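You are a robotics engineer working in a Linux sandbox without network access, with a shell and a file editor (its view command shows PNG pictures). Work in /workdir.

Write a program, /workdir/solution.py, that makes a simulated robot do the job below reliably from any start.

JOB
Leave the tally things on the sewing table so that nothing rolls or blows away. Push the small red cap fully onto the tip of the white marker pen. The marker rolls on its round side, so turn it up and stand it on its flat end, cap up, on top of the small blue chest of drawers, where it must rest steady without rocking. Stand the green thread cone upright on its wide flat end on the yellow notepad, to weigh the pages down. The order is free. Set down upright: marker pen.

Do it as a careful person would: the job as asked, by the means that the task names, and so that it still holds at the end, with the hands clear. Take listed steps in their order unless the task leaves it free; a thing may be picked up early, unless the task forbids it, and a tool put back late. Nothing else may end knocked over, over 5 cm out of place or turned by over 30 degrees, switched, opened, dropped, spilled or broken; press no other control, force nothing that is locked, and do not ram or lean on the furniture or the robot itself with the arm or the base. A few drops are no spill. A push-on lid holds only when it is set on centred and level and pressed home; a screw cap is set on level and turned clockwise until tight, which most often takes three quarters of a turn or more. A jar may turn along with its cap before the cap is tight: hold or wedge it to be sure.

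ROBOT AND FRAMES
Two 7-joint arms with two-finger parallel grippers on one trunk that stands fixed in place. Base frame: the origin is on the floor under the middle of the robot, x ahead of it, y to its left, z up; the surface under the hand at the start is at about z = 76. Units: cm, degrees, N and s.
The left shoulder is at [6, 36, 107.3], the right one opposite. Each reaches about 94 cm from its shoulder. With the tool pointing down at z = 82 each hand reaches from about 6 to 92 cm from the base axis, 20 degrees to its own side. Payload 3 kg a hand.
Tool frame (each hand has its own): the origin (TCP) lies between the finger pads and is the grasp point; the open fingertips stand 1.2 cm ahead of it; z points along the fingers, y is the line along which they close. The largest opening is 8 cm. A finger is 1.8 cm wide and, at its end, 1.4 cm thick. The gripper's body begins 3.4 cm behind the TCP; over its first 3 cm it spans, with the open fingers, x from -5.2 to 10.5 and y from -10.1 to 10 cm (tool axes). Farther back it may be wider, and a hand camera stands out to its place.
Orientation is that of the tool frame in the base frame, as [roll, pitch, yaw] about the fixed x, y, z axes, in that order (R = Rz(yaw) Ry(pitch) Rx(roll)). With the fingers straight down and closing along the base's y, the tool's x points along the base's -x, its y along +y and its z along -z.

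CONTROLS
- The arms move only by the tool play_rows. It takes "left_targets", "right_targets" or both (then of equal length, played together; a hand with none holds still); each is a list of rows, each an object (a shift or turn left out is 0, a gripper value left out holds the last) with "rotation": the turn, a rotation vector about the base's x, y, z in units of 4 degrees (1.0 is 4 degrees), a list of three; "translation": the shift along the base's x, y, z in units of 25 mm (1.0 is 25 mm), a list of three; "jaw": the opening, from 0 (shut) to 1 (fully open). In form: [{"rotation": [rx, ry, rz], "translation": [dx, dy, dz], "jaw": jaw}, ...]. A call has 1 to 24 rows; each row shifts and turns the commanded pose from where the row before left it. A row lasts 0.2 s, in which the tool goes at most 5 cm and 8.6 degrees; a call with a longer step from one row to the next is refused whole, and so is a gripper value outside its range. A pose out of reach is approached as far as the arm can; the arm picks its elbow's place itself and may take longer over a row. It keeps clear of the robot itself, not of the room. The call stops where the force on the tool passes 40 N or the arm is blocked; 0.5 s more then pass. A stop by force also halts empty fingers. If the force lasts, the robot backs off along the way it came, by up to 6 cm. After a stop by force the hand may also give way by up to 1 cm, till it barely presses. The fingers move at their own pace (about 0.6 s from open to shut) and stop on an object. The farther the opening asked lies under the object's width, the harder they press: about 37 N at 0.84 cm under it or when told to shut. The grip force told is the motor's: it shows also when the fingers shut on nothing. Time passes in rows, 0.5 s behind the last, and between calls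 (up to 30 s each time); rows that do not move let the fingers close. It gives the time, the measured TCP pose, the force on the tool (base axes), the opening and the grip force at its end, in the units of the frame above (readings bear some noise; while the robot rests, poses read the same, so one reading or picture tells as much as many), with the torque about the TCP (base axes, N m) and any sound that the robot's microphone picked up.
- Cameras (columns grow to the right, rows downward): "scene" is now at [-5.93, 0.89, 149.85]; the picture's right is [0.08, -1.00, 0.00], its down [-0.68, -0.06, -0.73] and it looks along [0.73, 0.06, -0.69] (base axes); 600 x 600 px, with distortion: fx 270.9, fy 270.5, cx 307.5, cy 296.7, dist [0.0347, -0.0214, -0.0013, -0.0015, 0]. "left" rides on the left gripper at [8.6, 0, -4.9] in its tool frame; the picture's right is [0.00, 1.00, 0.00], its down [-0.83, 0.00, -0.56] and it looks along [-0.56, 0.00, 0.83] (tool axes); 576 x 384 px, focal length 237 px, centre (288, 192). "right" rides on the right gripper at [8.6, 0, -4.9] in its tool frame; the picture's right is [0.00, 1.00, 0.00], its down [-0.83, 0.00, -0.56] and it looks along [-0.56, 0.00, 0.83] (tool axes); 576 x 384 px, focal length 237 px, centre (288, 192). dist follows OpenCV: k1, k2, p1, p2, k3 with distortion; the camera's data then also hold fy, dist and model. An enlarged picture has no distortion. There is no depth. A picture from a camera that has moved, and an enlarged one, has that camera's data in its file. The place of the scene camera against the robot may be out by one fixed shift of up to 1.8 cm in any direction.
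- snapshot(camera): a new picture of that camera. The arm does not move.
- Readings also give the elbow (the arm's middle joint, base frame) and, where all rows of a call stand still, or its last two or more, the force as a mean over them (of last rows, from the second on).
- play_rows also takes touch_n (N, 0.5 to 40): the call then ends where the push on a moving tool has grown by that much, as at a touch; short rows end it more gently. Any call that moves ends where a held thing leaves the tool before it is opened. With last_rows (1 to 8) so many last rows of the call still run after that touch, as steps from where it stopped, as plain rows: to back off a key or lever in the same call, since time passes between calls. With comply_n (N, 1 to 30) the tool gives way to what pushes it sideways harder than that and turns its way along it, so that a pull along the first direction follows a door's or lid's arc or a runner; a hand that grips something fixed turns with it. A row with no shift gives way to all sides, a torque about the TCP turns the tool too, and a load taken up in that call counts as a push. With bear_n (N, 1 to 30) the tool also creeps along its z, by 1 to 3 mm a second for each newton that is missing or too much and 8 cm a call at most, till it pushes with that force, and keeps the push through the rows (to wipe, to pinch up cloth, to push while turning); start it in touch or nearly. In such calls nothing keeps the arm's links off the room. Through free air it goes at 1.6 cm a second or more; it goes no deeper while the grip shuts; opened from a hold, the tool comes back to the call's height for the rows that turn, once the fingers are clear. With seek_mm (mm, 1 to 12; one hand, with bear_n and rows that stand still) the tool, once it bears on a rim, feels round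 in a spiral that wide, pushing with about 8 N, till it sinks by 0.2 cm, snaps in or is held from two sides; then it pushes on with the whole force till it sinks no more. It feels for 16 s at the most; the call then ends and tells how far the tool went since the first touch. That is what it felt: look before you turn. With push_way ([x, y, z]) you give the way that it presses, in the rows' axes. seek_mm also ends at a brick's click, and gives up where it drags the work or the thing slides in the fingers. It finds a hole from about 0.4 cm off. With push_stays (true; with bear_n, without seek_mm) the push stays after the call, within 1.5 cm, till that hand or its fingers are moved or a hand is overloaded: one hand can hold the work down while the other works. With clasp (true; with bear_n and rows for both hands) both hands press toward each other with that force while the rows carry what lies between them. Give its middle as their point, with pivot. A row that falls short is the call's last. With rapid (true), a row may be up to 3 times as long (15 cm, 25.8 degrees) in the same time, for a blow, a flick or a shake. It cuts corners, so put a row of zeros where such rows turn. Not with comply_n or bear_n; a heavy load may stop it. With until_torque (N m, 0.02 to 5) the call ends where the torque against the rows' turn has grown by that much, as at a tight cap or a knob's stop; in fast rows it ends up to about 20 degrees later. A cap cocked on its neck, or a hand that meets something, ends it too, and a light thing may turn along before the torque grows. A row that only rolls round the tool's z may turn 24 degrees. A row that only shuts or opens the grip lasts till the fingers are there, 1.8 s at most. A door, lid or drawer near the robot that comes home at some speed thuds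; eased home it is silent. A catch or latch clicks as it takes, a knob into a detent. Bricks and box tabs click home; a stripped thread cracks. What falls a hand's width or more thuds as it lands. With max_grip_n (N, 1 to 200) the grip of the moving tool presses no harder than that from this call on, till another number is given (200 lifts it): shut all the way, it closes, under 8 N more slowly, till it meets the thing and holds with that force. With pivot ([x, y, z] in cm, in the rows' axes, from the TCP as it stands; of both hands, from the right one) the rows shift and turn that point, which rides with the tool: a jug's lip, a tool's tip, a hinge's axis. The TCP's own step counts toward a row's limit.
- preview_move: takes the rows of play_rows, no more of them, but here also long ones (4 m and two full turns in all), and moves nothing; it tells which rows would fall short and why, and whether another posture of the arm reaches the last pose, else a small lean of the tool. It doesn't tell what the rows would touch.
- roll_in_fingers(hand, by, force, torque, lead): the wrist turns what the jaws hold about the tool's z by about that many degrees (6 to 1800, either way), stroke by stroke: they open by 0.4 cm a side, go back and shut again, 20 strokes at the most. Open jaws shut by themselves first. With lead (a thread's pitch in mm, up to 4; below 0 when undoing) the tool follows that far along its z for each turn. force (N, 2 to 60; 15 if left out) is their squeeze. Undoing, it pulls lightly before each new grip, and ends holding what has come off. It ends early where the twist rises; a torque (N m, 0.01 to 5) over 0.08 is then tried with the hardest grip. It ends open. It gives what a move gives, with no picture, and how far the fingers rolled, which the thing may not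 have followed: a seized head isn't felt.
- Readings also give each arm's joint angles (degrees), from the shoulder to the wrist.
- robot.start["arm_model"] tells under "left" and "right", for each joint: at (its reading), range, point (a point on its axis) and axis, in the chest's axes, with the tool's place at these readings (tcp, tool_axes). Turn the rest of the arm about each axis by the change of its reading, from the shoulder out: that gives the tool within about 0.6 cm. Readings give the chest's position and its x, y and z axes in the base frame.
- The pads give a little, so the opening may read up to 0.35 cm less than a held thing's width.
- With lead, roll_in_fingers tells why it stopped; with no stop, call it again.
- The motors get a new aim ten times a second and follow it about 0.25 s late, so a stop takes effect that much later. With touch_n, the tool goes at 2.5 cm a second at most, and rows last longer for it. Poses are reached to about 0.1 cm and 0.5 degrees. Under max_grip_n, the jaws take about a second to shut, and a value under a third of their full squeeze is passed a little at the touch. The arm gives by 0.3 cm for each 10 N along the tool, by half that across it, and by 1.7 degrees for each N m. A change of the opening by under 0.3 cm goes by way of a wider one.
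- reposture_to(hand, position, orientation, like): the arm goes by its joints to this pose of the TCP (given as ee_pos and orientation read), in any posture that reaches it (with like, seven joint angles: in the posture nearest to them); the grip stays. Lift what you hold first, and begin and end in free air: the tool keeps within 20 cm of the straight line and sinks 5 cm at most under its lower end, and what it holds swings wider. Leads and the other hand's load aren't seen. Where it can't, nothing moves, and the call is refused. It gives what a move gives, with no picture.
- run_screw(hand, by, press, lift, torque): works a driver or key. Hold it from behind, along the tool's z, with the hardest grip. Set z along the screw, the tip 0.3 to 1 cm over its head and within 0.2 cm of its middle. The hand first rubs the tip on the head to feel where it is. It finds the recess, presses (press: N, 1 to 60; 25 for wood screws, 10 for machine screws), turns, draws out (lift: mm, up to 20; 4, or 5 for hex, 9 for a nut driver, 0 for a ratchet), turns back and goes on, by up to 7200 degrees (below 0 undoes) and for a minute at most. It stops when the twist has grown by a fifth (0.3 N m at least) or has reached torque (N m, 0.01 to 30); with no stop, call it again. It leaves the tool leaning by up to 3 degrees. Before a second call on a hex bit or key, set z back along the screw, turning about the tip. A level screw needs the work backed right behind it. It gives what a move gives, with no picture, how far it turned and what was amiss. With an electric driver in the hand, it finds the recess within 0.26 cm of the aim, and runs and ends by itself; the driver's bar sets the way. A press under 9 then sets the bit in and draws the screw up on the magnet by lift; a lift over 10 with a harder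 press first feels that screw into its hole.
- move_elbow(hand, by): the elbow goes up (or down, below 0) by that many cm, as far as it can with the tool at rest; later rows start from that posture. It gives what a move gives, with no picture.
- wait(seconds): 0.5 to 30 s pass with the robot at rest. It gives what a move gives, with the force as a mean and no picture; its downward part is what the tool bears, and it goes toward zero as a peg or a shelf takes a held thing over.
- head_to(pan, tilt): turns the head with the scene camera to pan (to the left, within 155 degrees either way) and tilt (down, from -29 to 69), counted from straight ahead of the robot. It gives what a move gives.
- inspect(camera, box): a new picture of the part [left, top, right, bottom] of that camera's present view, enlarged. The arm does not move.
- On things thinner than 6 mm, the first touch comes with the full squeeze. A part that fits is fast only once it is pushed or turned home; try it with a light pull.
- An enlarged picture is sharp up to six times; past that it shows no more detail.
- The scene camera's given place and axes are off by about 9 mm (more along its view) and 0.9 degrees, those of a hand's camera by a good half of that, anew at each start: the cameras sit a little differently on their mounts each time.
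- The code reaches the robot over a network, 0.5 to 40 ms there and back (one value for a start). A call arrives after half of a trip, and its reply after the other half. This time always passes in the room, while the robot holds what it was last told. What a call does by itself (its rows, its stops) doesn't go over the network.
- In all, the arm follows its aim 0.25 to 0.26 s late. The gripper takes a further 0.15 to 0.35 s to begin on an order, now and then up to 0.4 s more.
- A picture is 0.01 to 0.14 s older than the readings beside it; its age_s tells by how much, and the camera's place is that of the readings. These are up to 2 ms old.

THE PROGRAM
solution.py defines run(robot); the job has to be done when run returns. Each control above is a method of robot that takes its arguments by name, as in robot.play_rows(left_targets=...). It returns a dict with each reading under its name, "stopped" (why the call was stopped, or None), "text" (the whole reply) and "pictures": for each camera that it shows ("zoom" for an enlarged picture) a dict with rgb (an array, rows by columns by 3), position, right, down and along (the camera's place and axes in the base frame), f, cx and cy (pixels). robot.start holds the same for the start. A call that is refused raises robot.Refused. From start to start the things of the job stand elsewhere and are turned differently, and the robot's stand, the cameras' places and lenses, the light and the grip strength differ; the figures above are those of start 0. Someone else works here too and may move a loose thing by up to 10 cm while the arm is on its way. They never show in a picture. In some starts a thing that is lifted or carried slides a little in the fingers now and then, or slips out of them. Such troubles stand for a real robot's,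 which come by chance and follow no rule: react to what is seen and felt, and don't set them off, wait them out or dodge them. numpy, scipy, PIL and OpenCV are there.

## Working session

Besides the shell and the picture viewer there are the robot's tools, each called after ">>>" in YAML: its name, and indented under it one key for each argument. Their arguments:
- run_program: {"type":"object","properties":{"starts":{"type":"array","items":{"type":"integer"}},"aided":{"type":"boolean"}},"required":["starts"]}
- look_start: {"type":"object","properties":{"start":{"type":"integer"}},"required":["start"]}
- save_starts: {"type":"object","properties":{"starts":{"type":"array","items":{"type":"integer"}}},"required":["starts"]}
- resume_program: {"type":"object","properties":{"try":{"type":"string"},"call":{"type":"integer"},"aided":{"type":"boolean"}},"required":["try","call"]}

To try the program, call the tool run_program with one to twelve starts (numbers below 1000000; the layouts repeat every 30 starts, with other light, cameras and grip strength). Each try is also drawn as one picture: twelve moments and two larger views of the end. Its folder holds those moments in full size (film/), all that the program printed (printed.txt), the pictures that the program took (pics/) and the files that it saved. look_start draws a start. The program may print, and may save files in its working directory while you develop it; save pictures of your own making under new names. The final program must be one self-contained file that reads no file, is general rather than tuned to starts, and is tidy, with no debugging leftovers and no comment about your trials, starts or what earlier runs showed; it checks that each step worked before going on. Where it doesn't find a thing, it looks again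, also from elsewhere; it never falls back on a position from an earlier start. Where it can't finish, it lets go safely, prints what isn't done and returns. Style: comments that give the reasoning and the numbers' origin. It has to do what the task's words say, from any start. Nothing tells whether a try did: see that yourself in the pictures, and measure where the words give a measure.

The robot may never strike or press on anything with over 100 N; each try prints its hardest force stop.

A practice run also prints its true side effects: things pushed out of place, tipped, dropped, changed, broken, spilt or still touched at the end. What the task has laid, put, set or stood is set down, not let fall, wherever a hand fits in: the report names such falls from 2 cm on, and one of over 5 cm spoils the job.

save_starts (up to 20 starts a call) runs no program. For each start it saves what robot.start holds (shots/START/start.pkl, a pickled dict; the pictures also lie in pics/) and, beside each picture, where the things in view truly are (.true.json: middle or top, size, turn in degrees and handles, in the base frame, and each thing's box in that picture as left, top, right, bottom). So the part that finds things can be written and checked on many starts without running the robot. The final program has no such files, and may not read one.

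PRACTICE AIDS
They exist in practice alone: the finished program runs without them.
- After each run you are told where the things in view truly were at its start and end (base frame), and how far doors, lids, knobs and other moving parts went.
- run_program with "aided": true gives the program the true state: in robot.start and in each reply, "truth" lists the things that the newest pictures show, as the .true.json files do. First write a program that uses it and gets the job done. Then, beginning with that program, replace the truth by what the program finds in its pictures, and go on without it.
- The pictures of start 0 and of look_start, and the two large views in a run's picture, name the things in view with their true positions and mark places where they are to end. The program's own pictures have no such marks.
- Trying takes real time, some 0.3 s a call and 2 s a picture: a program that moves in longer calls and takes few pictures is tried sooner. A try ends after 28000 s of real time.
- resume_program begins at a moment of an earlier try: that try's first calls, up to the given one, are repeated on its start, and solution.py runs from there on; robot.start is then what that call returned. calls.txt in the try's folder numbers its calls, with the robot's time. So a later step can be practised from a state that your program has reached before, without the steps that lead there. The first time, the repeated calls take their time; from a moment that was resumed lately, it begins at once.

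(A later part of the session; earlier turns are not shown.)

View /workdir/pics/show.png

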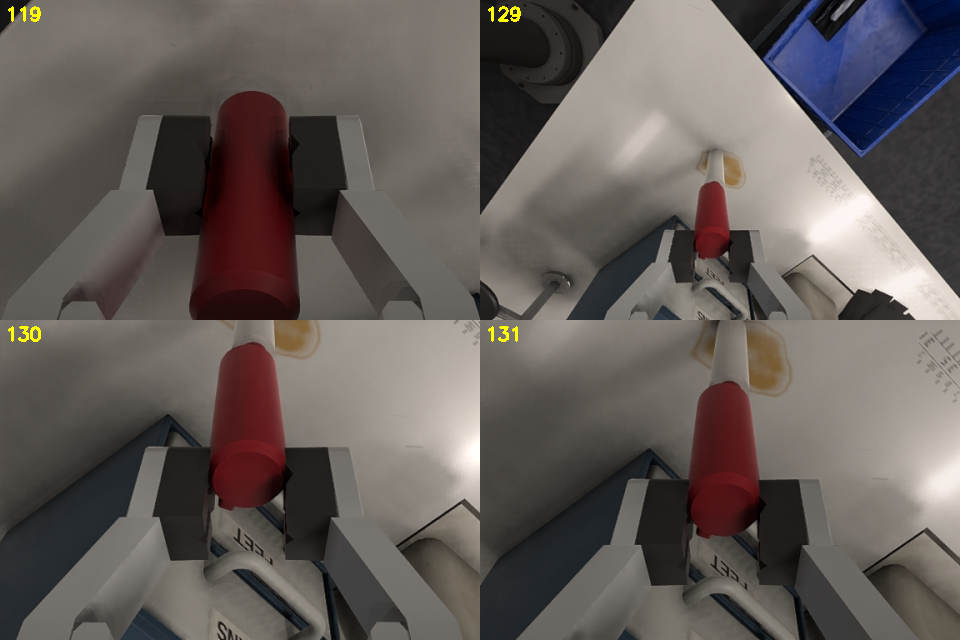

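```bash
cd /workdir; pgrep -af t_moved; grep -c . /tmp/m0; grep -v ' ok .* n0 ' /tmp/m0 | head -20; wc -l src/*.py; cat build.sh; cat src/a_head.py
```

```text
2048 sh -c python3 t_moved.py 0 cone cap; python3 t_moved.py 2 pen; python3 t_moved.py 3 pen; python3 t_moved.py 1 cone; python3 t_moved.py 4 pen
94
pen 13 2 okL gap6.8 [19, 31] h-23 n1 62s 
pen 16 2 okL gap8.5 [15, 32] h-73 n1 58s 
pen 18 2 okL gap3.2 [19, 29] h34 n1 71s 
pen 25 2 okL gap6.1 [14, 30] h55 n1 46s 
pen 27 2 ok gap4.0 [13, 32] h-140 n1 26s 
pen 29 2 okL gap7.0 [12, 23] h-53 n1 39s 
pen 0 3 ok gap3.3 [15, 32] h-101 n2 56s 
  200 src/a_head.py
  416 src/b_see.py
  319 src/c_move.py
  692 src/d_job.py
   17 src/x_drop.py
    8 src/x_hand.py
   27 src/x_lay.py
   34 src/x_lay2.py
   78 src/z_dev.py
 1791 total
#!/bin/bash
cd /workdir
if [ "$1" = final ]; then cat src/a_head.py src/b_see.py src/c_move.py src/d_job.py > solution.py
else cat src/a_head.py src/b_see.py src/c_move.py src/d_job.py src/z_dev.py $1 > solution.py; fi
python3 -c "import ast;ast.parse(open('solution.py').read())"
"""Stand the green cone on the notepad, cap the marker and stand it on the chest of drawers.

The marker is first stood on the table, so that one hand can put the cap on from above and
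press it home against the table. It is then lifted by its cap on to the chest.

Each round of work begins with a look and does whatever is still missing. A thing that was
moved or has slipped is therefore simply found and taken again.

Units are cm, degrees and N. A pose is a 4x4 matrix; a tool pose that the arm is sent to is a
"stance" [x, y, z, heading, roll, tilt]. Shapes were measured in enlarged hand-camera pictures.
"""
from collections import Counter
from contextlib import suppress
from dataclasses import dataclass
from itertools import product

import cv2
import numpy as np
from scipy.ndimage import map_coordinates
from scipy.optimize import minimize
from scipy.spatial.distance import cdist
from scipy.spatial.transform import Rotation

HANDS = ("left", "right")
UP = np.array([0.0, 0.0, 1.0])
TABLE_Z = 76.0
TABLE_HALF_WIDTH = 40.0
WORK_DEPTH = 62.0           # the loose things are sought this far in from the table's front edge


class Trouble(Exception):
    """A step did not work; the message says what was seen or felt."""


class Slid(Trouble):
    """The grip went slack or the opening changed while a thing was carried."""


class Blocked(Trouble):
    """There is no free way to where a hand has to go."""


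class Awkward(Trouble):
    """No grip is free with which a thing could be brought to its place."""

    def __init__(self, shape):
        super().__init__(f"no hand can take the {shape.name} where it has to go")
        self.shape = shape


class Missing(Trouble):
    """A search of the whole table did not find a thing."""


# ---------------------------------------------------------------------------------- geometry

def pose(at=(0, 0, 0), axes="Z", *angles):
    """The pose at a point, turned about its own axes in the order given."""
    matrix = np.eye(4)
    matrix[:3, 3] = at
    for axis, angle in zip(axes, np.radians(angles)):
        i, j = {"X": (1, 2), "Y": (2, 0), "Z": (0, 1)}[axis]
        turn = np.eye(4)
        turn[i, i] = turn[j, j] = np.cos(angle)
        turn[j, i], turn[i, j] = np.sin(angle), -np.sin(angle)
        matrix = matrix @ turn
    return matrix


def moved(matrix, points):
    return np.asarray(points, float) @ matrix[:3, :3].T + matrix[:3, 3]


def local(matrix, points):
    return (np.asarray(points, float) - matrix[:3, 3]) @ matrix[:3, :3]


def heading_of(vector):
    return np.degrees(np.arctan2(vector[1], vector[0]))


def wrapped(angle, period=360):
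    """The same angle, within half a period of zero."""
    return (angle + period / 2) % period - period / 2


def lathe(*profile):
    """Corner points of a convex round body from its (height, radius) profile."""
    angle = np.linspace(0, 2 * np.pi, 24, endpoint=False)
    return np.vstack([np.c_[r * np.cos(angle), r * np.sin(angle), np.full(24, z)] for z, r in profile])


def block(xs, ys, zs):
    return np.array([(x, y, z) for x in xs for y in ys for z in zs], float)


def surroundings(points, matrix, margin):
    """Points of a thing, moved to its pose and spread by a margin to all sides."""
    return (moved(matrix, points)[:, None] + block(*[(-margin, margin)] * 3)).reshape(-1, 3)


@dataclass(frozen=True)
class Prism:
    """An obstacle: a rectangle with rounded corners, drawn out along z. Covers box and cylinder."""
    centre: tuple
    half: tuple
    radius: float = 0.0

    def distance(self, points):
        beyond = np.abs(points - self.centre) - self.half
        flat = np.hypot(*np.moveaxis(np.maximum(beyond[..., :2], 0), -1, 0))
        flat += np.minimum(beyond[..., :2].max(-1), 0) - self.radius
        high = beyond[..., 2]
        return np.hypot(np.maximum(flat, 0), np.maximum(high, 0)) + np.minimum(np.maximum(flat, high), 0)

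    def corners(self):
        if self.radius:
            return lathe((-self.half[2], self.radius), (self.half[2], self.radius)) + self.centre
        return block(*[(-half, half) for half in self.half]) + self.centre


def post(x, y, low, high, radius):
    return Prism((x, y, (low + high) / 2), (0, 0, (high - low) / 2), radius)


def crate(xs, ys, zs):
    limits = np.array([xs, ys, zs], float)
    return Prism(tuple(limits.mean(1)), tuple(np.diff(limits)[:, 0] / 2))


# ------------------------------------------------------------------------------------ things

@dataclass(frozen=True, eq=False)
class Shape:
    """A kind of thing. Its origin is the middle of the face it stands on, z runs up its axis."""
    name: str
    colour: str
    coloured: list          # convex parts that show this colour
    plain: list             # its other convex parts
    prisms: list
    height: float
    lying: tuple = None     # on its side: height of the origin, and lean of the axis from upright
    spins: tuple = (0,)     # turns about its axis from which a fit is begun
    pale: tuple = ()        # flat faces that are grey, or that glare may turn white

    @property
    def middle(self):
        """The point of the axis in the middle of the coloured parts."""
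        heights = self.coloured[0][:, 2]
        return UP * (heights.min() + heights.max()) / 2

    def parts(self, matrix):
        """Corner points of all its convex parts, at a pose."""
        return [moved(matrix, part) for part in self.coloured + self.plain]

    def pale_faces(self, matrix, eye):
        """Corner points of the pale faces that are turned to a camera, at a pose."""
        return [moved(matrix, face) for face in self.pale
                if (local(matrix, eye) - face.mean(0)) @ (face.mean(0) - self.middle) > 0]


RADIUS = 0.9                # of both barrel and cap
BARREL_TOP = 8.75           # the cap's mouth comes to rest here when it is home
NECK_TOP = 11.25            # a cap that misses the neck stands on it at this height
CAP_HEIGHT = 4.7
BARREL = lathe((0, RADIUS), (BARREL_TOP, RADIUS))
CAP_TOP = lathe((CAP_HEIGHT, 0.74))
CAP_PARTS = [lathe((0, RADIUS), (4.48, RADIUS), (CAP_HEIGHT, 0.74)),
             block((0.85, 1.25), (-0.17, 0.17), (0.8, 4.33))]       # the clip marks the cap's x

PEN = Shape("marker pen", "red",
            [lathe((BARREL_TOP, 0.55), (10.8, 0.55), (11.3, 0.3)), lathe((11.3, 0.18), (11.9, 0.18), (12.2, 0.02))],
            [BARREL], [post(0, 0, 0, 12.2, RADIUS)], 12.2, (RADIUS, 90))
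CAP = Shape("cap", "red", CAP_PARTS, [], [post(0, 0, 0, CAP_HEIGHT, 1.1)], CAP_HEIGHT,
            (RADIUS, 90), (60, 180, 300), (CAP_TOP,))
CAPPED = Shape("capped marker", "red", [part + UP * BARREL_TOP for part in CAP_PARTS], [BARREL],
               [post(0, 0, 0, 13.45, 1.1)], BARREL_TOP + CAP_HEIGHT, (RADIUS, 90), (60, 180, 300),
               (CAP_TOP + UP * BARREL_TOP,))
CONE = Shape("green cone", "green", [lathe((0.5, 3.4), (10.3, 2.44), (10.7, 1.3))], [lathe((10.7, 1.2), (12, 1.2))],
             [post(0, 0, 0, top, radius) for top, radius in ((5, 3.4), (8, 2.9), (10.5, 2.5), (12, 1.2))],
             12.0, (3.42, 95.5))
PAD = Shape("notepad", "yellow", [block((-10.5, 10.5), (-13.7, 13.7), (0.4, 0.8))], [],
            [crate((-10.5, 10.5), (-13.7, 13.7), (0, 0.8))], 0.8, None, (0, 45, 90, 135))
# The grey drawer fronts and their handles may be at either end.
CHEST = Shape("chest of drawers", "slate", [block((-8, 8), (-9, 9), (0, 12.2))], [],
              [crate((-8, 8), (-9, 9), (0, 12.2)), crate((-10.8, 10.8), (-4, 4), (0, 8.6))], 12.2, None,
              (0, 30, 60, 90, 120, 150), tuple(block((x,), (-9, 9), (0, 12.2)) for x in (8, -8)))

# The fixed fittings, from the middle of the table's front edge (x inward, y to the left).
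FITTINGS = [post(14.5, -4, 0, 53, 1.0),                             # pole of the thread stand
            crate((4, 26), (-5, -3), (49.5, 51.5)),                 # its cross arm
            post(7.5, -4, 0, 7.2, 5.0), post(7.5, -4, 0, 14.2, 0.6),   # empty plate and spindle
            post(21.5, -4, 0, 7.2, 5.0), post(21.5, -4, 0, 19.2, 3.4),  # plate with the red cone
            crate((35, 90), (13, 27), (0, 25)), crate((40, 52), (15, 24), (0, 31)),  # sewing machine
            crate((47, 68), (-7, 0), (0, 7))]                       # brush
# Other red things, with 1.3 cm to spare for an error in their place: on the table the red cone and
# the brush's handle, and on the notepad the binding strip, which may be at either end.
RED_FITTINGS = [post(21.5, -4, 6, 19, 4.6), crate((45.5, 69.5), (-8.5, 1.5), (3, 8))]
BINDING = [block((-11.8, 11.8), (13 * end, 17.3 * end), (0, 1)) for end in (1, -1)]
```

```bash
cd /workdir; cat src/c_move.py
```

```text
# ------------------------------------------------------------------------------------ moving

def tool_pose(stance):
    """At heading 0 and tilt 0 the fingers point down and the camera is on the robot's side.

    A positive tilt raises the camera. The heading is not wrapped: it follows the last joint.
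    """
    return pose(stance[:3], "ZXY", stance[3], stance[4], stance[5] + 180)


def tool_turns(stances):
    angles = stances[..., 3:].reshape(-1, 3) + (0, 0, 180)
    return Rotation.from_euler("ZXY", angles, degrees=True).as_matrix().reshape(stances.shape[:-1] + (3, 3))


def stance_of(matrix, near):
    heading, roll, tilt = Rotation.from_matrix(matrix[:3, :3] * (-1, 1, -1)).as_euler("ZXY", degrees=True)
    return np.r_[matrix[:3, 3], near + wrapped(heading - near), roll, tilt]


def shifted(stances, shift):
    return stances + np.concatenate([shift, np.zeros_like(shift)], -1)


def drawn_back(stances, distance):
    return shifted(stances, -distance * tool_turns(stances)[..., 2])


def upright(hold, foot, heading):
    """The stance at which a thing, at the pose hold in the tool, stands upright on the point foot."""
    x, y, z = hold[:3, 2] * (-1, 1, -1)
    stance = np.array([0, 0, 0, heading, np.degrees(np.arcsin(y)), np.degrees(np.arctan2(-x, z))])
    return shifted(stance, foot - moved(tool_pose(stance), hold[:3, 3]))


def subdivide(paths, cm, degrees):
    """Paths (..., waypoint, 6) in steps no longer than given, without their first points."""
    pieces = []
    for start, end in zip(np.moveaxis(paths, -2, 0)[:-1], np.moveaxis(paths, -2, 0)[1:]):
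        change = end - start
        longest = max(np.linalg.norm(change[..., :3], axis=-1).max() / cm,
                      np.linalg.norm(change[..., 3:], axis=-1).max() / degrees)
        count = int(np.ceil(longest - 1e-6))
        pieces += [start + change * (i + 1) / count for i in range(count)]
    return np.stack(pieces or [paths[..., -1, :]], -2)


# Balls (x, y, z, radius) that fill out the hand in the tool frame, as the other hand's camera shows it.
HAND_BALLS = np.array(
    [(0, y, -5.9, 2.5) for y in np.linspace(-7.8, 7.8, 9)]                  # the slim, wide body
    + [(x, y, -4.7, 1.3) for x in (-0.9, 0.9) for y in (-8.9, 8.9)]
    + [(-3.7, 0, -6, 2.0), (-3.7, 0, -7.5, 2.0)]                            # a block on its back
    + [(9.2, 0, -6, 2.0), (6.8, 0, -7.5, 1.2), (4.5, 0, -8.5, 1.2)]         # the camera on its stalk
    + [(0, y, -8.5, 3.0) for y in np.linspace(-7.4, 7.4, 6)]
    + [(0, y, -13, 3.4) for y in (-6.6, 6.6)]                               # knob and cable
    + [(0, 0, z, 5.3) for z in (-14, -18, -22, -26)])                       # the wrist
FINGER_BALLS = np.array([(0, 0.7, 0.3, 1.0), (0, 0.9, -1.2, 1.1), (0, 1.5, -2.8, 1.5)])
# Balls on the forearm: how far back from the wrist, how far toward its side plate, radius.
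FOREARM_BALLS = np.array([(0, 0, 6), (0, 8, 5), (6, 8, 4.5), (12, 7.5, 4.5), (19, 4, 5.5), (26, 0, 6.3),
                          (32, 0, 6.5), (39, 0, 7.5)])


class Chain:
    """One arm's joints, worked out for many postures at once."""

    def __init__(self, model, chest, plate_side):
        self.points, self.axes = moved(chest, model["point"]), np.array(model["axis"]) @ chest[:3, :3].T
        self.tcp, self.tool = moved(chest, model["tcp"]), chest[:3, :3] @ np.array(model["tool_axes"]).T
        self.at, self.limits, self.plate_side = np.array(model["at"]), np.array(model["range"]), plate_side

    def forward(self, joints):
        """The tool's place and axes, and a point and the axis of each joint."""
        turn, shift, points, axes = np.eye(3)[None], np.zeros((len(joints), 3)), [], []
        for point, axis, angle in zip(self.points, self.axes, np.radians(joints - self.at).T[..., None, None]):
            cross = np.cross(np.eye(3), axis)
            points.append(turn @ point + shift)
            turn = turn @ (np.eye(3) + np.sin(angle) * cross + (1 - np.cos(angle)) * cross @ cross)
            axes.append(turn @ axis)
            shift = points[-1] - turn @ point
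        return turn @ self.tcp + shift, turn @ self.tool, np.stack(points, 1), np.stack(axes, 1)

    def forearm(self, points, axes):
        back = axes[:, 4] * np.sign(((points[:, 3] - points[:, 4]) * axes[:, 4]).sum(1, keepdims=True))
        return (points[:, None, 4] + back[:, None] * FOREARM_BALLS[:, :1]
                + self.plate_side * axes[:, None, 5] * FOREARM_BALLS[:, 1:2])

    def follow(self, joints, steps):
        """Joint angles, miss in cm and forearm balls at each step of paths (path, step, 6).

        Like the robot, this takes the least joint motion that does each step.
        """
        angles, misses, forearms = [], [], []
        for place, turn in zip(np.moveaxis(steps[..., :3], 1, 0), np.moveaxis(tool_turns(steps), 1, 0)):
            for last in (False, False, False, True):
                tcp, tool, points, axes = self.forward(joints)
                # 30 cm of shift weigh as much as a radian of turn.
                error = np.c_[(place - tcp) / 30, np.cross(tool, turn, axis=1).sum(2) / 2]
                if not last:
                    rates = np.concatenate([np.cross(axes, tcp[:, None] - points) / 30, axes], 2)
                    pull = np.linalg.solve(rates.transpose(0, 2, 1) @ rates + 1e-3 * np.eye(6), error[..., None])
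                    joints = joints + np.degrees(rates @ pull)[..., 0]
            angles.append(joints)
            misses.append(30 * np.linalg.norm(error, axis=1))
            forearms.append(self.forearm(points, axes))
        return np.stack(angles, 1), np.stack(misses, 1), np.stack(forearms, 1)


class Link:
    """The robot, with its latest readings."""

    def __init__(self, robot):
        self.robot, self.readings = robot, dict(robot.start)

    def call(self, name, **arguments):
        try:
            reply = getattr(self.robot, name)(**arguments)
        except self.robot.Refused as refusal:
            raise Trouble(f"the robot refused {name}: {refusal}") from None
        self.readings.update(reply)
        return reply


class Arm:
    """One arm with its gripper and camera."""

    LEAST_ROOM = 0.4        # cm; things are placed to about 0.3 cm
    LEAST_MARGIN = 5.0      # degrees; at a joint's limit the robot swings its elbow far out

    def __init__(self, name, link):
        self.name, self.link = name, link
        start = link.readings
        chest = np.eye(4)
        chest[:3] = np.c_[np.transpose(start["chest axes"]), start["chest position"]]
        self.chain = Chain(start["arm_model"][name], chest, -1 if name == "left" else 1)
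        self.home = self.aim = stance_of(self.pose, 0)
        self.gains = white_gains(start["pictures"][name])
        self.mount = calibrate_mount(start["pictures"][name], self.opening)
        self.load = self.hold = None    # the shape that is held, and its pose in the tool frame
        self.scene = self.other = None

    def reading(self, key):
        return np.array(self.link.readings[f"{self.name}_{key}"], float)

    @property
    def pose(self):
        return pose(self.reading("ee_pos"), "ZYX", *self.reading("orientation")[::-1])

    @property
    def stance(self):
        return stance_of(self.pose, self.aim[3])

    @property
    def opening(self):
        return float(self.reading("opening"))

    # Pictures

    def view_of(self, picture):
        tool = self.pose
        parts = [HAND_FRONT] + [finger for part in FINGER_PARTS for finger in finger_points(part, self.opening)]
        return View(picture, tool @ self.mount, self.gains, [moved(tool, part) for part in parts],
                    self.load and {self.load: tool @ self.hold})

    def snapshot(self):
        return self.link.call("snapshot", camera=self.name)["pictures"][self.name]

    def close_up(self, points):
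        """An enlarged picture that takes in these points."""
        lens = self.link.robot.start["pictures"][self.name]
        size = np.array(lens["rgb"].shape[1::-1])
        seen = local(self.pose @ self.mount, points)
        pixels = np.clip(seen[:, :2] / np.maximum(seen[:, 2:], 1) * lens["f"] + (lens["cx"], lens["cy"]), 0, size)
        # A box of the picture's own proportions; past six times an enlargement shows no more.
        box = np.floor(size * np.clip((np.ptp(pixels, axis=0) / size).max(), 1 / 6, 1))
        corner = np.clip(np.round((pixels.min(0) + pixels.max(0) - box) / 2), 0, size - box)
        reply = self.link.call("inspect", camera=self.name, box=[int(edge) for edge in (*corner, *(corner + box))])
        return reply["pictures"]["zoom"]

    # Planning

    def balls(self):
        """Middles and radii of the balls that fill out this arm as it stands."""
        _, _, points, axes = self.chain.forward(self.reading("joint angles")[None])
        return (np.vstack([moved(self.pose, HAND_BALLS[:, :3]), self.chain.forearm(points, axes)[0]]),
                np.r_[HAND_BALLS[:, 3], FOREARM_BALLS[:, 2]])

    def room(self, centres, radii, obstacles, floor):
        """The least gap between balls (..., ball, 3) and the obstacles, the floor and the other arm."""
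        gaps = centres[..., 2] - floor
        for matrix, prisms in obstacles:
            inside = local(matrix, centres)
            for prism in prisms:
                gaps = np.minimum(gaps, prism.distance(inside))
        # The robot keeps its arms a few cm apart, and would leave the path to do so.
        others, other_radii = self.other.balls()
        apart = cdist(centres.reshape(-1, 3), others) - other_radii - 4
        return (np.minimum(gaps, apart.min(1).reshape(gaps.shape)) - radii).min(-1)

    def cost(self, paths, joints, opening, obstacles, load=None, floor=None, ends_only=False):
        """What speaks against each path (path, waypoint, 6), and the joint angles at its end.

        The cost is infinite where a path is out of reach or blocked. load is a held (shape, hold).
        With a floor given the hand is at work there, and only the fingers may come down to it.
        ends_only is for looking ahead, where the way between two stances is chosen later.
        """
        steps = subdivide(paths, *((8, 18) if ends_only else (2, 8)))
        checked = slice(-1, None) if ends_only else slice(None)
        tips = np.vstack(finger_points(FINGER_BALLS[:, :3], opening))
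        tip_radii = np.tile(FINGER_BALLS[:, 3], 2)
        if load:
            shape, hold = load
            radius = shape.prisms[0].radius
            axis = np.outer(np.linspace(radius, shape.height - radius, 7), UP)
            tips, tip_radii = np.vstack([tips, moved(hold, axis)]), np.r_[tip_radii, np.full(7, radius)]
        turns, places = np.swapaxes(tool_turns(steps[:, checked]), -1, -2), steps[:, checked, None, :3]
        room = np.minimum(self.room(HAND_BALLS[:, :3] @ turns + places, HAND_BALLS[:, 3], obstacles, floor or TABLE_Z),
                          self.room(tips @ turns + places, tip_radii, obstacles, 0 if floor else TABLE_Z))
        costs, joints = np.full(len(paths), np.inf), np.broadcast_to(joints, (len(paths), 7)).copy()
        free = np.flatnonzero(room.min(1) > self.LEAST_ROOM)
        if len(free):
            angles, misses, forearms = self.chain.follow(joints[free], steps[free])
            room = np.minimum(room[free], self.room(forearms[:, checked], FOREARM_BALLS[:, 2], obstacles, TABLE_Z))
            margin = np.minimum(angles - self.chain.limits[:, 0], self.chain.limits[:, 1] - angles).min(2)
            # The arm loses a way to move when it is stretched (elbow under 27 degrees) or the wrist is straight.
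            margin = np.minimum(margin, angles[..., 3] - 27)
            straight = np.exp(-(angles[..., 5] / 10) ** 2)
            crowding = 30 * np.exp(-np.abs(room) / 1.2) + (30 * np.exp(-np.abs(margin) / 8) + 6 * straight)[:, checked]
            swing = np.abs(np.diff(angles, axis=1, prepend=joints[free, None])).max(2).sum(1)
            allowed = (room.min(1) > self.LEAST_ROOM) & (margin.min(1) > self.LEAST_MARGIN) & (misses.max(1) < 0.5)
            costs[free] = np.where(allowed, crowding.max(1) + crowding.mean(1) + swing / 40, np.inf)
            joints[free] = angles[:, -1]
        return costs, joints

    def route(self, goal, opening):
        """The best way to a stance: straight, or up, across (perhaps nearer the robot) and down."""
        start, (inward, leftward) = self.aim, self.scene.table[:3, :2].T
        paths = [np.linspace(start, goal, 5)]
        for rise in (0, 4, 9, 15, 23):
            up, down = start.copy(), goal.copy()
            up[2] = down[2] = max(start[2], goal[2]) + rise
            for nearer, turned in product((0, 12, 24), (0.5, 0, 1)):
                between = shifted((up + down) / 2, -nearer * inward)
                between[3:] = up[3:] + turned * (down - up)[3:]
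                paths.append([start, up, between, down, goal])
        if self.load and goal[2] > start[2] + 6:    # a load may also stay low until it is well over the table
            for share, x, y in product((0.3, 0.6), (0, 4, 8), (0, -4, 4)):
                low = shifted(start + share * (goal - start), x * inward + y * leftward)
                high = low.copy()
                low[2], high[2] = start[2], goal[2]
                paths.append([start, low, high, (high + goal) / 2, goal])
        paths, load = np.array(paths), self.load and (self.load, self.hold)
        legs = np.linalg.norm(np.diff(paths[..., :3], axis=1), axis=2)
        costs = legs.sum(1) / 12
        if load:    # a thing that slips out bounces about a third as far as it fell, and should stay on the table
            points = np.linspace(paths[:, :-1, :3], paths[:, 1:, :3], 7)
            scatter = np.maximum(points[..., 2] - TABLE_Z, 1) / 3
            risk = np.exp(-np.maximum(self.scene.from_edge(points), 0) / scatter) + scatter / 30
            costs += 2 * (risk.mean(0) * legs).sum(1)
        # The short ways are tried first, as one of them mostly does.
        for batch in np.array_split(np.argsort(costs), [4, 16]):
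            against = self.cost(paths[batch], self.reading("joint angles"), opening, self.scene.obstacles(), load)[0]
            if np.isfinite(against).any():
                return paths[batch[np.argmin(against + costs[batch])]][1:]
        return None

    # Moving

    def play(self, stances, opening=None, cm=3.0, degrees=7.0, **options):
        """Go through stances on straight lines; returns why the robot stopped early, or None."""
        steps = subdivide(np.vstack([self.aim, stances]), cm, degrees)
        turns = Rotation.from_matrix(tool_turns(np.vstack([self.aim, steps])))
        # Rows count shifts in 2.5 cm and turns in 4 degrees, and the jaw in its full 8 cm.
        rows = [{"translation": (shift / 2.5).tolist(), "rotation": (turn / 4).tolist()} for shift, turn in
                zip(np.diff(steps[:, :3], axis=0, prepend=self.aim[None, :3]),
                    (turns[1:] * turns[:-1].inv()).as_rotvec(degrees=True))]
        if opening is not None:
            rows[0]["jaw"] = opening / 8
        # A load that slides down drags over the table, so it is felt for after every 4.5 cm.
        # The cone would be caught by its top and pulled over on so long a way.
        count = int(np.clip((1.5 if self.load is CONE else 4.5) / cm, 1, 24)) if self.load else 24
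        for first in range(0, len(rows), count):
            before = self.opening
            reply = self.link.call("play_rows", **{self.name + "_targets": rows[first:first + count]}, **options)
            self.aim = steps[:first + count][-1]
            off = self.stance - self.aim
            # The robot counts on from its aim, but from where it is after a stop or a miss.
            if reply["stopped"] or np.linalg.norm(off[:3]) > 0.3 or np.linalg.norm(off[3:]) > 1.2:
                self.aim = self.stance
            if self.load and (before - self.opening > 0.15 or self.reading("grip_force") < 5):
                raise Slid(f"the {self.load.name} slid in the fingers")
            if reply["stopped"]:
                return reply["stopped"]
            if np.linalg.norm(off[:3]) > 1.5 or np.linalg.norm(off[3:]) > 5:
                raise Trouble(f"the {self.name} hand fell short by {np.linalg.norm(off[:3]):.1f} cm")
        return None

    def go(self, stances, opening=None, **options):
        """Like play, for a move on which nothing should be met."""
        stopped = self.play(stances, opening, **options)
        if stopped:
            raise Trouble(f"the {self.name} hand was stopped: {stopped}")

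    def travel(self, goals, opening=None):
        """Go to the first of the goals to which there is a free way, and return its index."""
        for rise in (0, 4, 4):      # a hand that is hemmed in may get free by going straight up
            if rise:
                self.go([shifted(self.aim, UP * rise)], cm=0.5)
            for index, goal in enumerate(goals):
                path = self.route(goal, max(self.opening, opening or 0))
                if path is not None:
                    self.go(path, opening, cm=1.5 if self.load else 3.0)
                    return index
        raise Blocked(f"there is no free way for the {self.name} hand")

    def grip(self, opening, **options):
        """Open or shut the fingers; the further rows give them time to get there."""
        self.link.call("play_rows", **{self.name + "_targets": [{"jaw": opening / 8}, {}, {}]}, **options)
```

```bash
cd /workdir; sed -n 1,380p src/d_job.py
```

```text
# ----------------------------------------------------------------------------------- the job

GOOD_FIT = 0.33             # misfit; a right match leaves under 0.2, a wrong one mostly over 0.5
HOVER = 7.0                 # this far back from a grip the thing is in the middle of the picture
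CLEAR_Z = 91.0              # with the TCP this high the fingers pass over cone, chest and standing pen
HEADINGS = np.arange(-240, 241, 15)
TILTS = (-45, -35, -25, -12, 0, 15, 30, 45, 60, 75)
LYING_TILTS = {-35: 8, -25: 0, -18: 0, -12: 0, -5: 0, 5: 8, 15: 12}     # with what speaks against each
HOOK_LEAN = 22.0            # leaning so, the cap's low rim passes the neck's top before its high rim lands


@dataclass(frozen=True)
class Grip:
    """How a kind of thing is taken."""
    standing: dict          # heights on its axis to choose from when it stands, each with what speaks against it
    lying: dict             # the same when it lies
    width: float
    opening: float          # with which the fingers come to it
    askew: int              # the most by which this opening lets them come askew to it when it lies
    lift: float = 2.5       # how high over a surface it is carried

    def fits(self, opening):
        return 0.7 < opening / self.width < 1.4


# Standing things are taken high, so that their tops stay off the gripper's body. A lying one is
# taken near its middle, yet far enough from its foot for the hand to clear the table once it is level.
# The cone can slide 3.2 cm and still be held; it should then not yet catch on the pad.
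GRIPS = {CONE: Grip({9.2: 0}, {7.0: 0, 8.5: 5}, 5.2, 8.0, 12, 4.2),
         PEN: Grip({7.0: 0}, {5.8: 0, 4.6: 2, 7.0: 12, 8.0: 20}, 1.7, 4.5, 36),
         CAP: Grip({2.5: 0, 3.3: 5}, {2.5: 0, 3.2: 3}, 1.8, 4.5, 36),
         CAPPED: Grip({11.25: 0}, {6.5: 0, 5.0: 3, 8.0: 3, 11.25: 10}, 1.7, 4.5, 36)}


def settled(hold):
    """The pose of a thing in the tool once the flat pads have pushed it straight and to their middle."""
    axis = hold[:3, 2]
    on_axis = moved(hold, UP * (-hold[:3, 3] @ axis))
    turn = np.eye(4)
    turn[:3, :3] = Rotation.align_vectors([axis * (1, 0, 1)], [axis])[0].as_matrix()
    return pose(on_axis * (1, 0, 1)) @ turn @ pose(-on_axis) @ hold


def framing(shape, matrix, margin):
    """Points that a picture of a thing's coloured parts has to take in."""
    return surroundings(np.vstack(shape.coloured), matrix, margin)


class Job:
    def __init__(self, robot):
        self.link = Link(robot)
        self.arms = [Arm(name, self.link) for name in HANDS]
        self.scene = None
        self.loose = [CHEST, CONE, PAD, CAP, PEN]       # large things first: they hide the small ones
        self.tried = []                                 # the stances of all grips so far

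    # Finding things

    def scene_view(self, picture=None):
        picture = picture or self.link.call("snapshot", camera="scene")["pictures"]["scene"]
        camera = np.eye(4)
        camera[:3] = np.c_[picture["right"], picture["down"], picture["along"], picture["position"]]
        return View(picture, camera, white_gains(picture))

    def survey(self):
        pictures = self.link.robot.start["pictures"]
        hand_views = [arm.view_of(pictures[arm.name]) for arm in self.arms]
        views = hand_views + [self.scene_view(pictures["scene"])]
        table = find_table(views)
        for pan in (0, 45, -45, 90, -90):
            if table is None:
                self.link.call("head_to", pan=pan, tilt=45)
                views.append(self.scene_view())
                table = find_table(views)
        if table is None:
            raise Trouble("the table was not found")
        self.scene = Scene(table)
        for arm, other in zip(self.arms, self.arms[::-1]):
            arm.scene, arm.other = self.scene, other
        for arm, view in zip(self.arms, hand_views):
            self.look(arm, view)

    def look(self, arm, view=None):
        """Bring what is known of the loose things up to date with what a hand's camera shows."""
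        scene, things = self.scene, self.scene.things
        view = view or arm.view_of(arm.snapshot())
        close_ups = {}

        def explains(shape, point):
            gap = view.project(moved(things[shape], shape.middle)) - view.project(point)
            return np.linalg.norm(gap) * view.depth(point) / view.f < 1.5

        def close_up(point):
            pixel = tuple(view.project(point).round())
            if pixel not in close_ups:
                close_ups[pixel] = arm.view_of(arm.close_up(point + block(*[(-2.8, 2.8)] * 3)))
            return close_ups[pixel]

        for shape in self.loose:
            if shape is arm.load:
                continue
            known, lacking = scene.agreement(view, shape)
            unseen = shape in things and known == np.inf
            patches = scene.patches(view, shape)
            if shape.colour != "red":
                results = [scene.match(view, shape, *patch) for patch in patches]
            elif unseen or lacking < 0.5 or shape in things and any(explains(shape, point) for point, _ in patches):
                continue
            else:   # a few pixels wide in the whole picture, so each patch that may be it is enlarged
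                results = [scene.match(close_up(point), shape, point, floor) for point, floor in patches
                           if not any(other.colour == "red" and explains(other, point) for other in things)]
            error, matrix = best(results)
            # What is known gives way only to a clearly better match.
            if error < (0.08 if unseen else min(0.6 * known, GOOD_FIT)):
                things[shape] = matrix
            elif 0.55 < lacking < np.inf and view.depth(things[shape][:3, 3]) < 40:
                scene.forget(shape)     # it is gone; farther off, a pole could have hidden it

    def focus(self, arm, shape, picture=None):
        """Measure a thing from close by, where it is thought to be; forget it if it is not there."""
        matrix = self.scene.things.get(shape)
        if matrix is None:
            return False
        view = arm.view_of(picture or arm.close_up(framing(shape, matrix, 1.0)))
        point = moved(matrix, shape.middle)
        error, matrix = self.scene.match(view, shape, point, self.scene.floor(point))
        # The glossy table mirrors things and widens their outlines, so a match in the expected place may be poorer.
        if error < GOOD_FIT or error < 1.7 * GOOD_FIT and np.linalg.norm(moved(matrix, shape.middle) - point) < 0.4:
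            self.scene.things[shape] = matrix
            return True
        self.scene.forget(shape)
        return False

    def nearest_arms(self, point):
        return sorted(self.arms, key=lambda arm: np.linalg.norm(arm.chain.points[0] - point))

    def peer(self, point, side=0):
        """Look at a point from above, from a height at which the hand clears all loose things."""
        facing = heading_of(self.scene.table[:3, 0]) + side
        stances = np.array([(0, 0, 0, facing + turn, 0, tilt)
                            for tilt in (15, 0, 30, -15) for turn in (0, -25, 25, -50, 50)], float)
        for stance in stances:
            camera = tool_pose(stance) @ CAMERA_MOUNT
            sight = camera[:3, :3] @ (0, -0.1, 1)       # a little above the picture's middle, off the fingers
            stance[:3] = point + sight * (TABLE_Z + 27 + camera[2, 3] - point[2]) / sight[2] - camera[:3, 3]
        for arm in self.nearest_arms(point):
            costs = arm.cost(np.stack([np.tile(arm.aim, (len(stances), 1)), stances], 1), arm.reading("joint angles"),
                             8, self.scene.obstacles(), ends_only=True)[0] + np.arange(len(stances)) / 5
            if np.isfinite(costs).any():
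                arm.travel(stances[np.argsort(costs)[:min(np.isfinite(costs).sum(), 4)]], 8.0)
                self.look(arm)
                return

    def likely_points(self, shape):
        """Where to look for a thing: where it last was, where the head sees its colour, then all over."""
        if shape in self.scene.last_seen:
            yield self.scene.last_seen[shape][:3, 3], 0
        for point, _ in self.scene.patches(self.scene_view(), shape):
            yield point, 0
        for side in (0, -70, 70):
            for x, y in ((14, 22), (14, -24), (32, 22), (34, -24), (14, 4), (48, -20)):
                yield moved(self.scene.table, (x, y, 0)), side

    def need(self, shape):
        """The pose of a thing, after a search if it is not known."""
        if shape not in self.scene.things and any(arm.load for arm in self.arms):
            raise Trouble(f"the {shape.name} is out of sight, and a search needs empty hands")
        for point, side in self.likely_points(shape) if shape not in self.scene.things else ():
            try:
                self.peer(point, side)
            except Trouble as trouble:
                print(f"While looking for the {shape.name}: {trouble}.")
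            if shape in self.scene.things:
                break
        if shape not in self.scene.things:
            raise Missing(f"the {shape.name} is nowhere to be seen on the table")
        return self.scene.things[shape]

    def check_hold(self, arm, picture=None):
        """Make sure that the load is still held, and measure how it now sits in the fingers."""
        shape = arm.load
        if not GRIPS[shape].fits(arm.opening):
            raise Trouble(f"the {shape.name} is no longer in the fingers")
        for margin in (1.2, 5.0):
            view = arm.view_of(picture or arm.close_up(framing(shape, arm.pose @ arm.hold, margin)))
            error, hold = self.scene.match_held(view, shape, arm.pose, arm.hold)
            if error < GOOD_FIT:
                arm.hold = hold
                return
            picture = None
        raise Trouble(f"the {shape.name} does not show in the fingers as it should")

    # Choosing grips and places

    def grips(self, shape, matrix, to_stand):
        """Stances from which a thing can be gripped, what speaks against each, and where on it they grip."""
        grip = GRIPS[shape]
        facing = heading_of(matrix[:3, 2])
        if stands(matrix):
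            choices = [(along, heading, tilt, cost) for along, cost in grip.standing.items()
                       for heading in HEADINGS for tilt in TILTS]
        elif to_stand:
            # The camera is on the side of its top, so that it still shows when the thing is turned up.
            # Where room is short the pads may close askew: they then turn the thing into line.
            choices = [(along, facing + turn + askew, tilt, cost + abs(askew) / 2 + tilt_cost)
                       for along, cost in grip.lying.items() for tilt, tilt_cost in LYING_TILTS.items()
                       for turn in (-180, 180) for askew in range(-grip.askew, grip.askew + 1, 12)]
        else:
            # Only to move it, any grip of the wide open fingers will do; the cap even fits in lengthwise.
            most = {CONE: 15, CAP: 90}.get(shape, 60)
            askews = {heading: abs(wrapped(heading - facing, 180)) for heading in facing % 15 + HEADINGS}
            choices = [(along, heading, tilt, cost + (askew / 12) ** 2 + abs(tilt) / 8)
                       for at, cost in grip.lying.items() for along in (at, shape.height - at)
                       for tilt in TILTS for heading, askew in askews.items() if askew < most + 1]
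        alongs, headings, tilts, costs = np.array(choices, float).T
        points = moved(matrix, np.outer(alongs, UP))
        if shape is CONE and not stands(matrix):    # taken at its axis, it would reach up to the gripper's body
            points[:, 2] += 0.6
        # The corners of the fingertips, 1.2 cm ahead and 0.9 cm aside, stay 0.2 cm off the surface.
        lowest = 1.2 * np.cos(np.radians(tilts)) + 0.9 * np.abs(np.sin(np.radians(tilts)))
        points[:, 2] = np.maximum(points[:, 2], self.scene.floor(points[0]) + lowest + 0.2)
        stances = np.c_[points, headings, 0 * tilts, tilts]
        turns = tool_turns(stances)
        balls = local(matrix, HAND_BALLS[:, :3] @ np.swapaxes(turns, 1, 2) + points[:, None])
        gaps = np.min([prism.distance(balls) - HAND_BALLS[:, 3] for prism in shape.prisms], (0, 2))
        costs[gaps < 0.5] = np.inf
        for earlier in self.tried:      # if the thing is still there, a grip like that one did not lead on
            costs += 20 * ((np.linalg.norm(points - earlier[:3], axis=1) < 2)
                           & (np.abs(wrapped(headings - earlier[3])) < 10))
        if not stands(matrix):      # as it is turned into line, its ends should not push anything aside
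            lines = np.cross(turns[..., 1], UP)
            lines *= np.sign(lines @ matrix[:3, 2:3])
            ends = points + lines * np.stack([-alongs, shape.height - alongs])[..., None]
            costs += 20 * np.maximum(RADIUS - self.scene.room(ends, skip=(shape,)).min(0), 0)
        elif shape in (CAP, CAPPED):
            # The clip meets a pad when it points some 35 degrees off the way along them, and its
            # direction is seen to about 15 degrees.
            across = np.abs(turns[..., 1] @ matrix[:3, 0])
            costs += 3 * across + 25 * np.clip((across - 0.35) / 0.27, 0, 1) ** 2
        return stances, costs, alongs

    def reach(self, arm, origins, joints, stances, shape, opening, floor, hook=False):
        """The cost of working at each of some stances, coming from origins, and the joints there."""
        under = [base for base in (CHEST, PAD) if abs(TABLE_Z + base.height - floor) < 0.3]
        obstacles = self.scene.obstacles(skip=[shape, *under, *[PEN] * hook])
        away = drawn_back(stances, 1 if hook else HOVER)
        costs, joints = arm.cost(np.stack([np.broadcast_to(origins, away.shape), away], 1), joints,
                                 opening, obstacles, floor=floor, ends_only=True)
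        free = np.isfinite(costs)
        if free.any():
            more, joints[free] = arm.cost(np.stack([away, stances], 1)[free], joints[free], opening, obstacles,
                                          floor=floor)
            costs[free] += more
        return costs, joints

    def places(self, arm, origin, joints, shape, hold, spots):
        """Stances that stand a held thing on one of spots [(foot, cost)], best first, with cost and joints."""
        stances = np.array([upright(hold, np.zeros(3), heading) for heading in HEADINGS])
        stances = np.vstack([shifted(stances, np.tile(foot, (len(stances), 1))) for foot, _ in spots])
        foot = spots[0][0]
        hook = shape is CAP and PEN in self.scene.things and bool(np.linalg.norm(foot - self.neck_top()) < 3)
        floor = TABLE_Z if hook else foot[2]
        costs, joints = self.reach(arm, origin, joints, stances, shape, GRIPS[shape].opening, floor, hook)
        costs += np.repeat([cost for _, cost in spots], len(HEADINGS))
        order = np.argsort(costs)[:np.isfinite(costs).sum()]
        return stances[order], costs[order], joints[order]

    def plan(self, arm, shape, opening, stages):
        """Grips, best first, with which a thing can be stood at a spot of each stage in turn, and the least cost.

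        A stage is (spots, height of the thing's origin over the spot).
        """
        matrix = self.scene.things[shape]
        stances, costs, alongs = self.grips(shape, matrix, to_stand=bool(stages))
        floor = self.scene.floor(moved(matrix, shape.middle))
        more, joints = self.reach(arm, arm.aim, arm.reading("joint angles"), stances, shape, opening, floor)
        costs += more
        totals, good = np.full(len(stances), np.inf), 0
        # Where a thing can be put depends on where and at what tilt it is gripped, not on the heading.
        while good < 10 and np.isfinite(costs).any():
            first = np.argmin(costs)
            origin, posture, onward = stances[first], joints[first], 0
            hold = settled(np.linalg.inv(tool_pose(origin)) @ matrix)
            for index, (spots, rise) in enumerate(stages):
                ends, end_costs, end_joints = self.places(arm, origin, posture, shape, hold @ pose(-UP * rise), spots)
                if not len(ends):
                    onward += 100 if index else np.inf      # after a first stage it can be taken anew
                    break
                origin, posture, onward = ends[0], end_joints[0], onward + end_costs[0]
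            alike = (alongs == alongs[first]) & (stances[:, 5] == stances[first, 5])
            totals[alike], costs[alike] = costs[alike] + onward, np.inf
            good += onward < 100
        return stances[np.argsort(totals)[:min(np.isfinite(totals).sum(), 6)]], totals.min()

    def spots_on(self, base):
        """The middle of the chest or pad, and places round it that are still well in from the edges."""
        matrix, (half_x, half_y, _) = self.need(base), base.prisms[0].half
        offsets = [(x * (half_x - 6), y * (half_y - 6)) for x in (0, -1, 1) for y in (0, -1, 1)]
        return [(moved(matrix, (x, y, base.height)), 2.5 * np.hypot(x, y)) for x, y in offsets]

    def free_spots(self, shape, near, at_least=0.0):
        """Places on the table where a thing can stand with room round it: near a point, but that far from it."""
        grid = np.array([(x, y, 0) for x in range(5, 35, 2) for y in range(-35, 36, 2)], float)
        feet = moved(self.scene.table, grid)
        room = self.scene.room(feet + 5 * UP, skip=(shape, PAD))
        costs = 50 * np.exp(-room / 3) + 70 * np.exp(-self.scene.from_edge(feet) / 4)
        # The level hand needs room behind it, which the front of the table has; and a short way is a safe one.
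        way = np.linalg.norm((feet - near)[:, :2], axis=1)
        costs += grid[:, 0] / 3 + way / 6 + (way / 8) ** 2
        for other in {CAP, PEN} & set(self.scene.things) - {shape}:     # the hand that takes either is 20 cm wide
            apart = np.linalg.norm((feet - moved(self.scene.things[other], other.middle))[:, :2], axis=1)
            costs += 10 * np.exp((12 - apart) / 2)
        free, spots = (room > shape.prisms[0].radius + 2) & (way >= at_least), []
        for index in np.argsort(costs):
            foot = feet[index]
            distinct = all(np.linalg.norm(foot - other) > 4.5 for other, _ in spots)
            if free[index] and distinct and len(spots) < 10 and not self.scene.over(PAD, foot, -7):
                spots.append((foot, costs[index]))
        return spots

    def neck_top(self):
        return moved(self.scene.things[PEN], UP * NECK_TOP)

    # Taking and setting down

    def approach(self, shape, opening, stages):
        """Bring a hand over a thing and see it from there; returns the arm and the stance of its grip."""
        watching, doubted = None, False
        for _ in range(6):
            point = moved(self.need(shape), shape.middle)
            onward = stages() if stages else []
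            for arm in self.nearest_arms(point):
                grips, _ = self.plan(arm, shape, opening, onward)
                if len(grips):
                    break
            else:
                if watching or doubted:
                    raise Awkward(shape)
                self.scene.forget(shape)    # it may have been seen wrongly from afar
                doubted = True
                continue
            # The hand stays high until it has looked, for things may have been moved meanwhile.
            stations = drawn_back(grips, HOVER)
            stations[:, 2] = np.maximum(stations[:, 2], CLEAR_Z)
            off = stations - arm.aim
            near = (np.linalg.norm(off[:, :3], axis=1) < 3) & (np.abs(off[:, 3:]).max(1) < 8)
            if arm is watching and near.any():
                return arm, grips[near.argmax()]
            try:
                arm.travel(stations, opening)
            except Blocked:
                raise Awkward(shape) from None
            self.look(arm)
            watching = arm if self.focus(arm, shape) else None
        raise Trouble(f"the {shape.name} was never where the last look had shown it")

    def confirm(self, arm, shape):
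        """Measure a thing afresh; returns by how much its place had to be put right."""
        before = self.scene.things[shape]
        if self.focus(arm, shape):
            after = self.scene.things[shape]
            shift = moved(after, shape.middle) - moved(before, shape.middle)
            if np.linalg.norm(shift) < 0.8 and after[:3, 2] @ before[:3, 2] > 0.99:
                return shift
        raise Trouble(f"the {shape.name} has been moved")

    def take(self, shape, stages=None):
        """Grip a thing in a way that suits the stages that stages() names, or else in any; returns the arm."""
        opening = GRIPS[shape].opening if stages else 8.0
        arm, grip = self.approach(shape, opening, stages)
        self.tried.append(grip)
        hover = drawn_back(grip, HOVER)
        arm.travel([hover])
        try:
            # The last look is from between the fingers, where it is the most exact. A stop takes effect
            # 0.25 s late, so the last bit, where the fingertips come near the table, is crept.
            for short, step in ((0.7, 0.5), (0, 0.1)):
                grip = shifted(grip, self.confirm(arm, shape))
                touched = arm.play([drawn_back(grip, short)], cm=step, touch_n=4)
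                if touched and np.linalg.norm((arm.aim - grip)[:3]) > 0.4:
```

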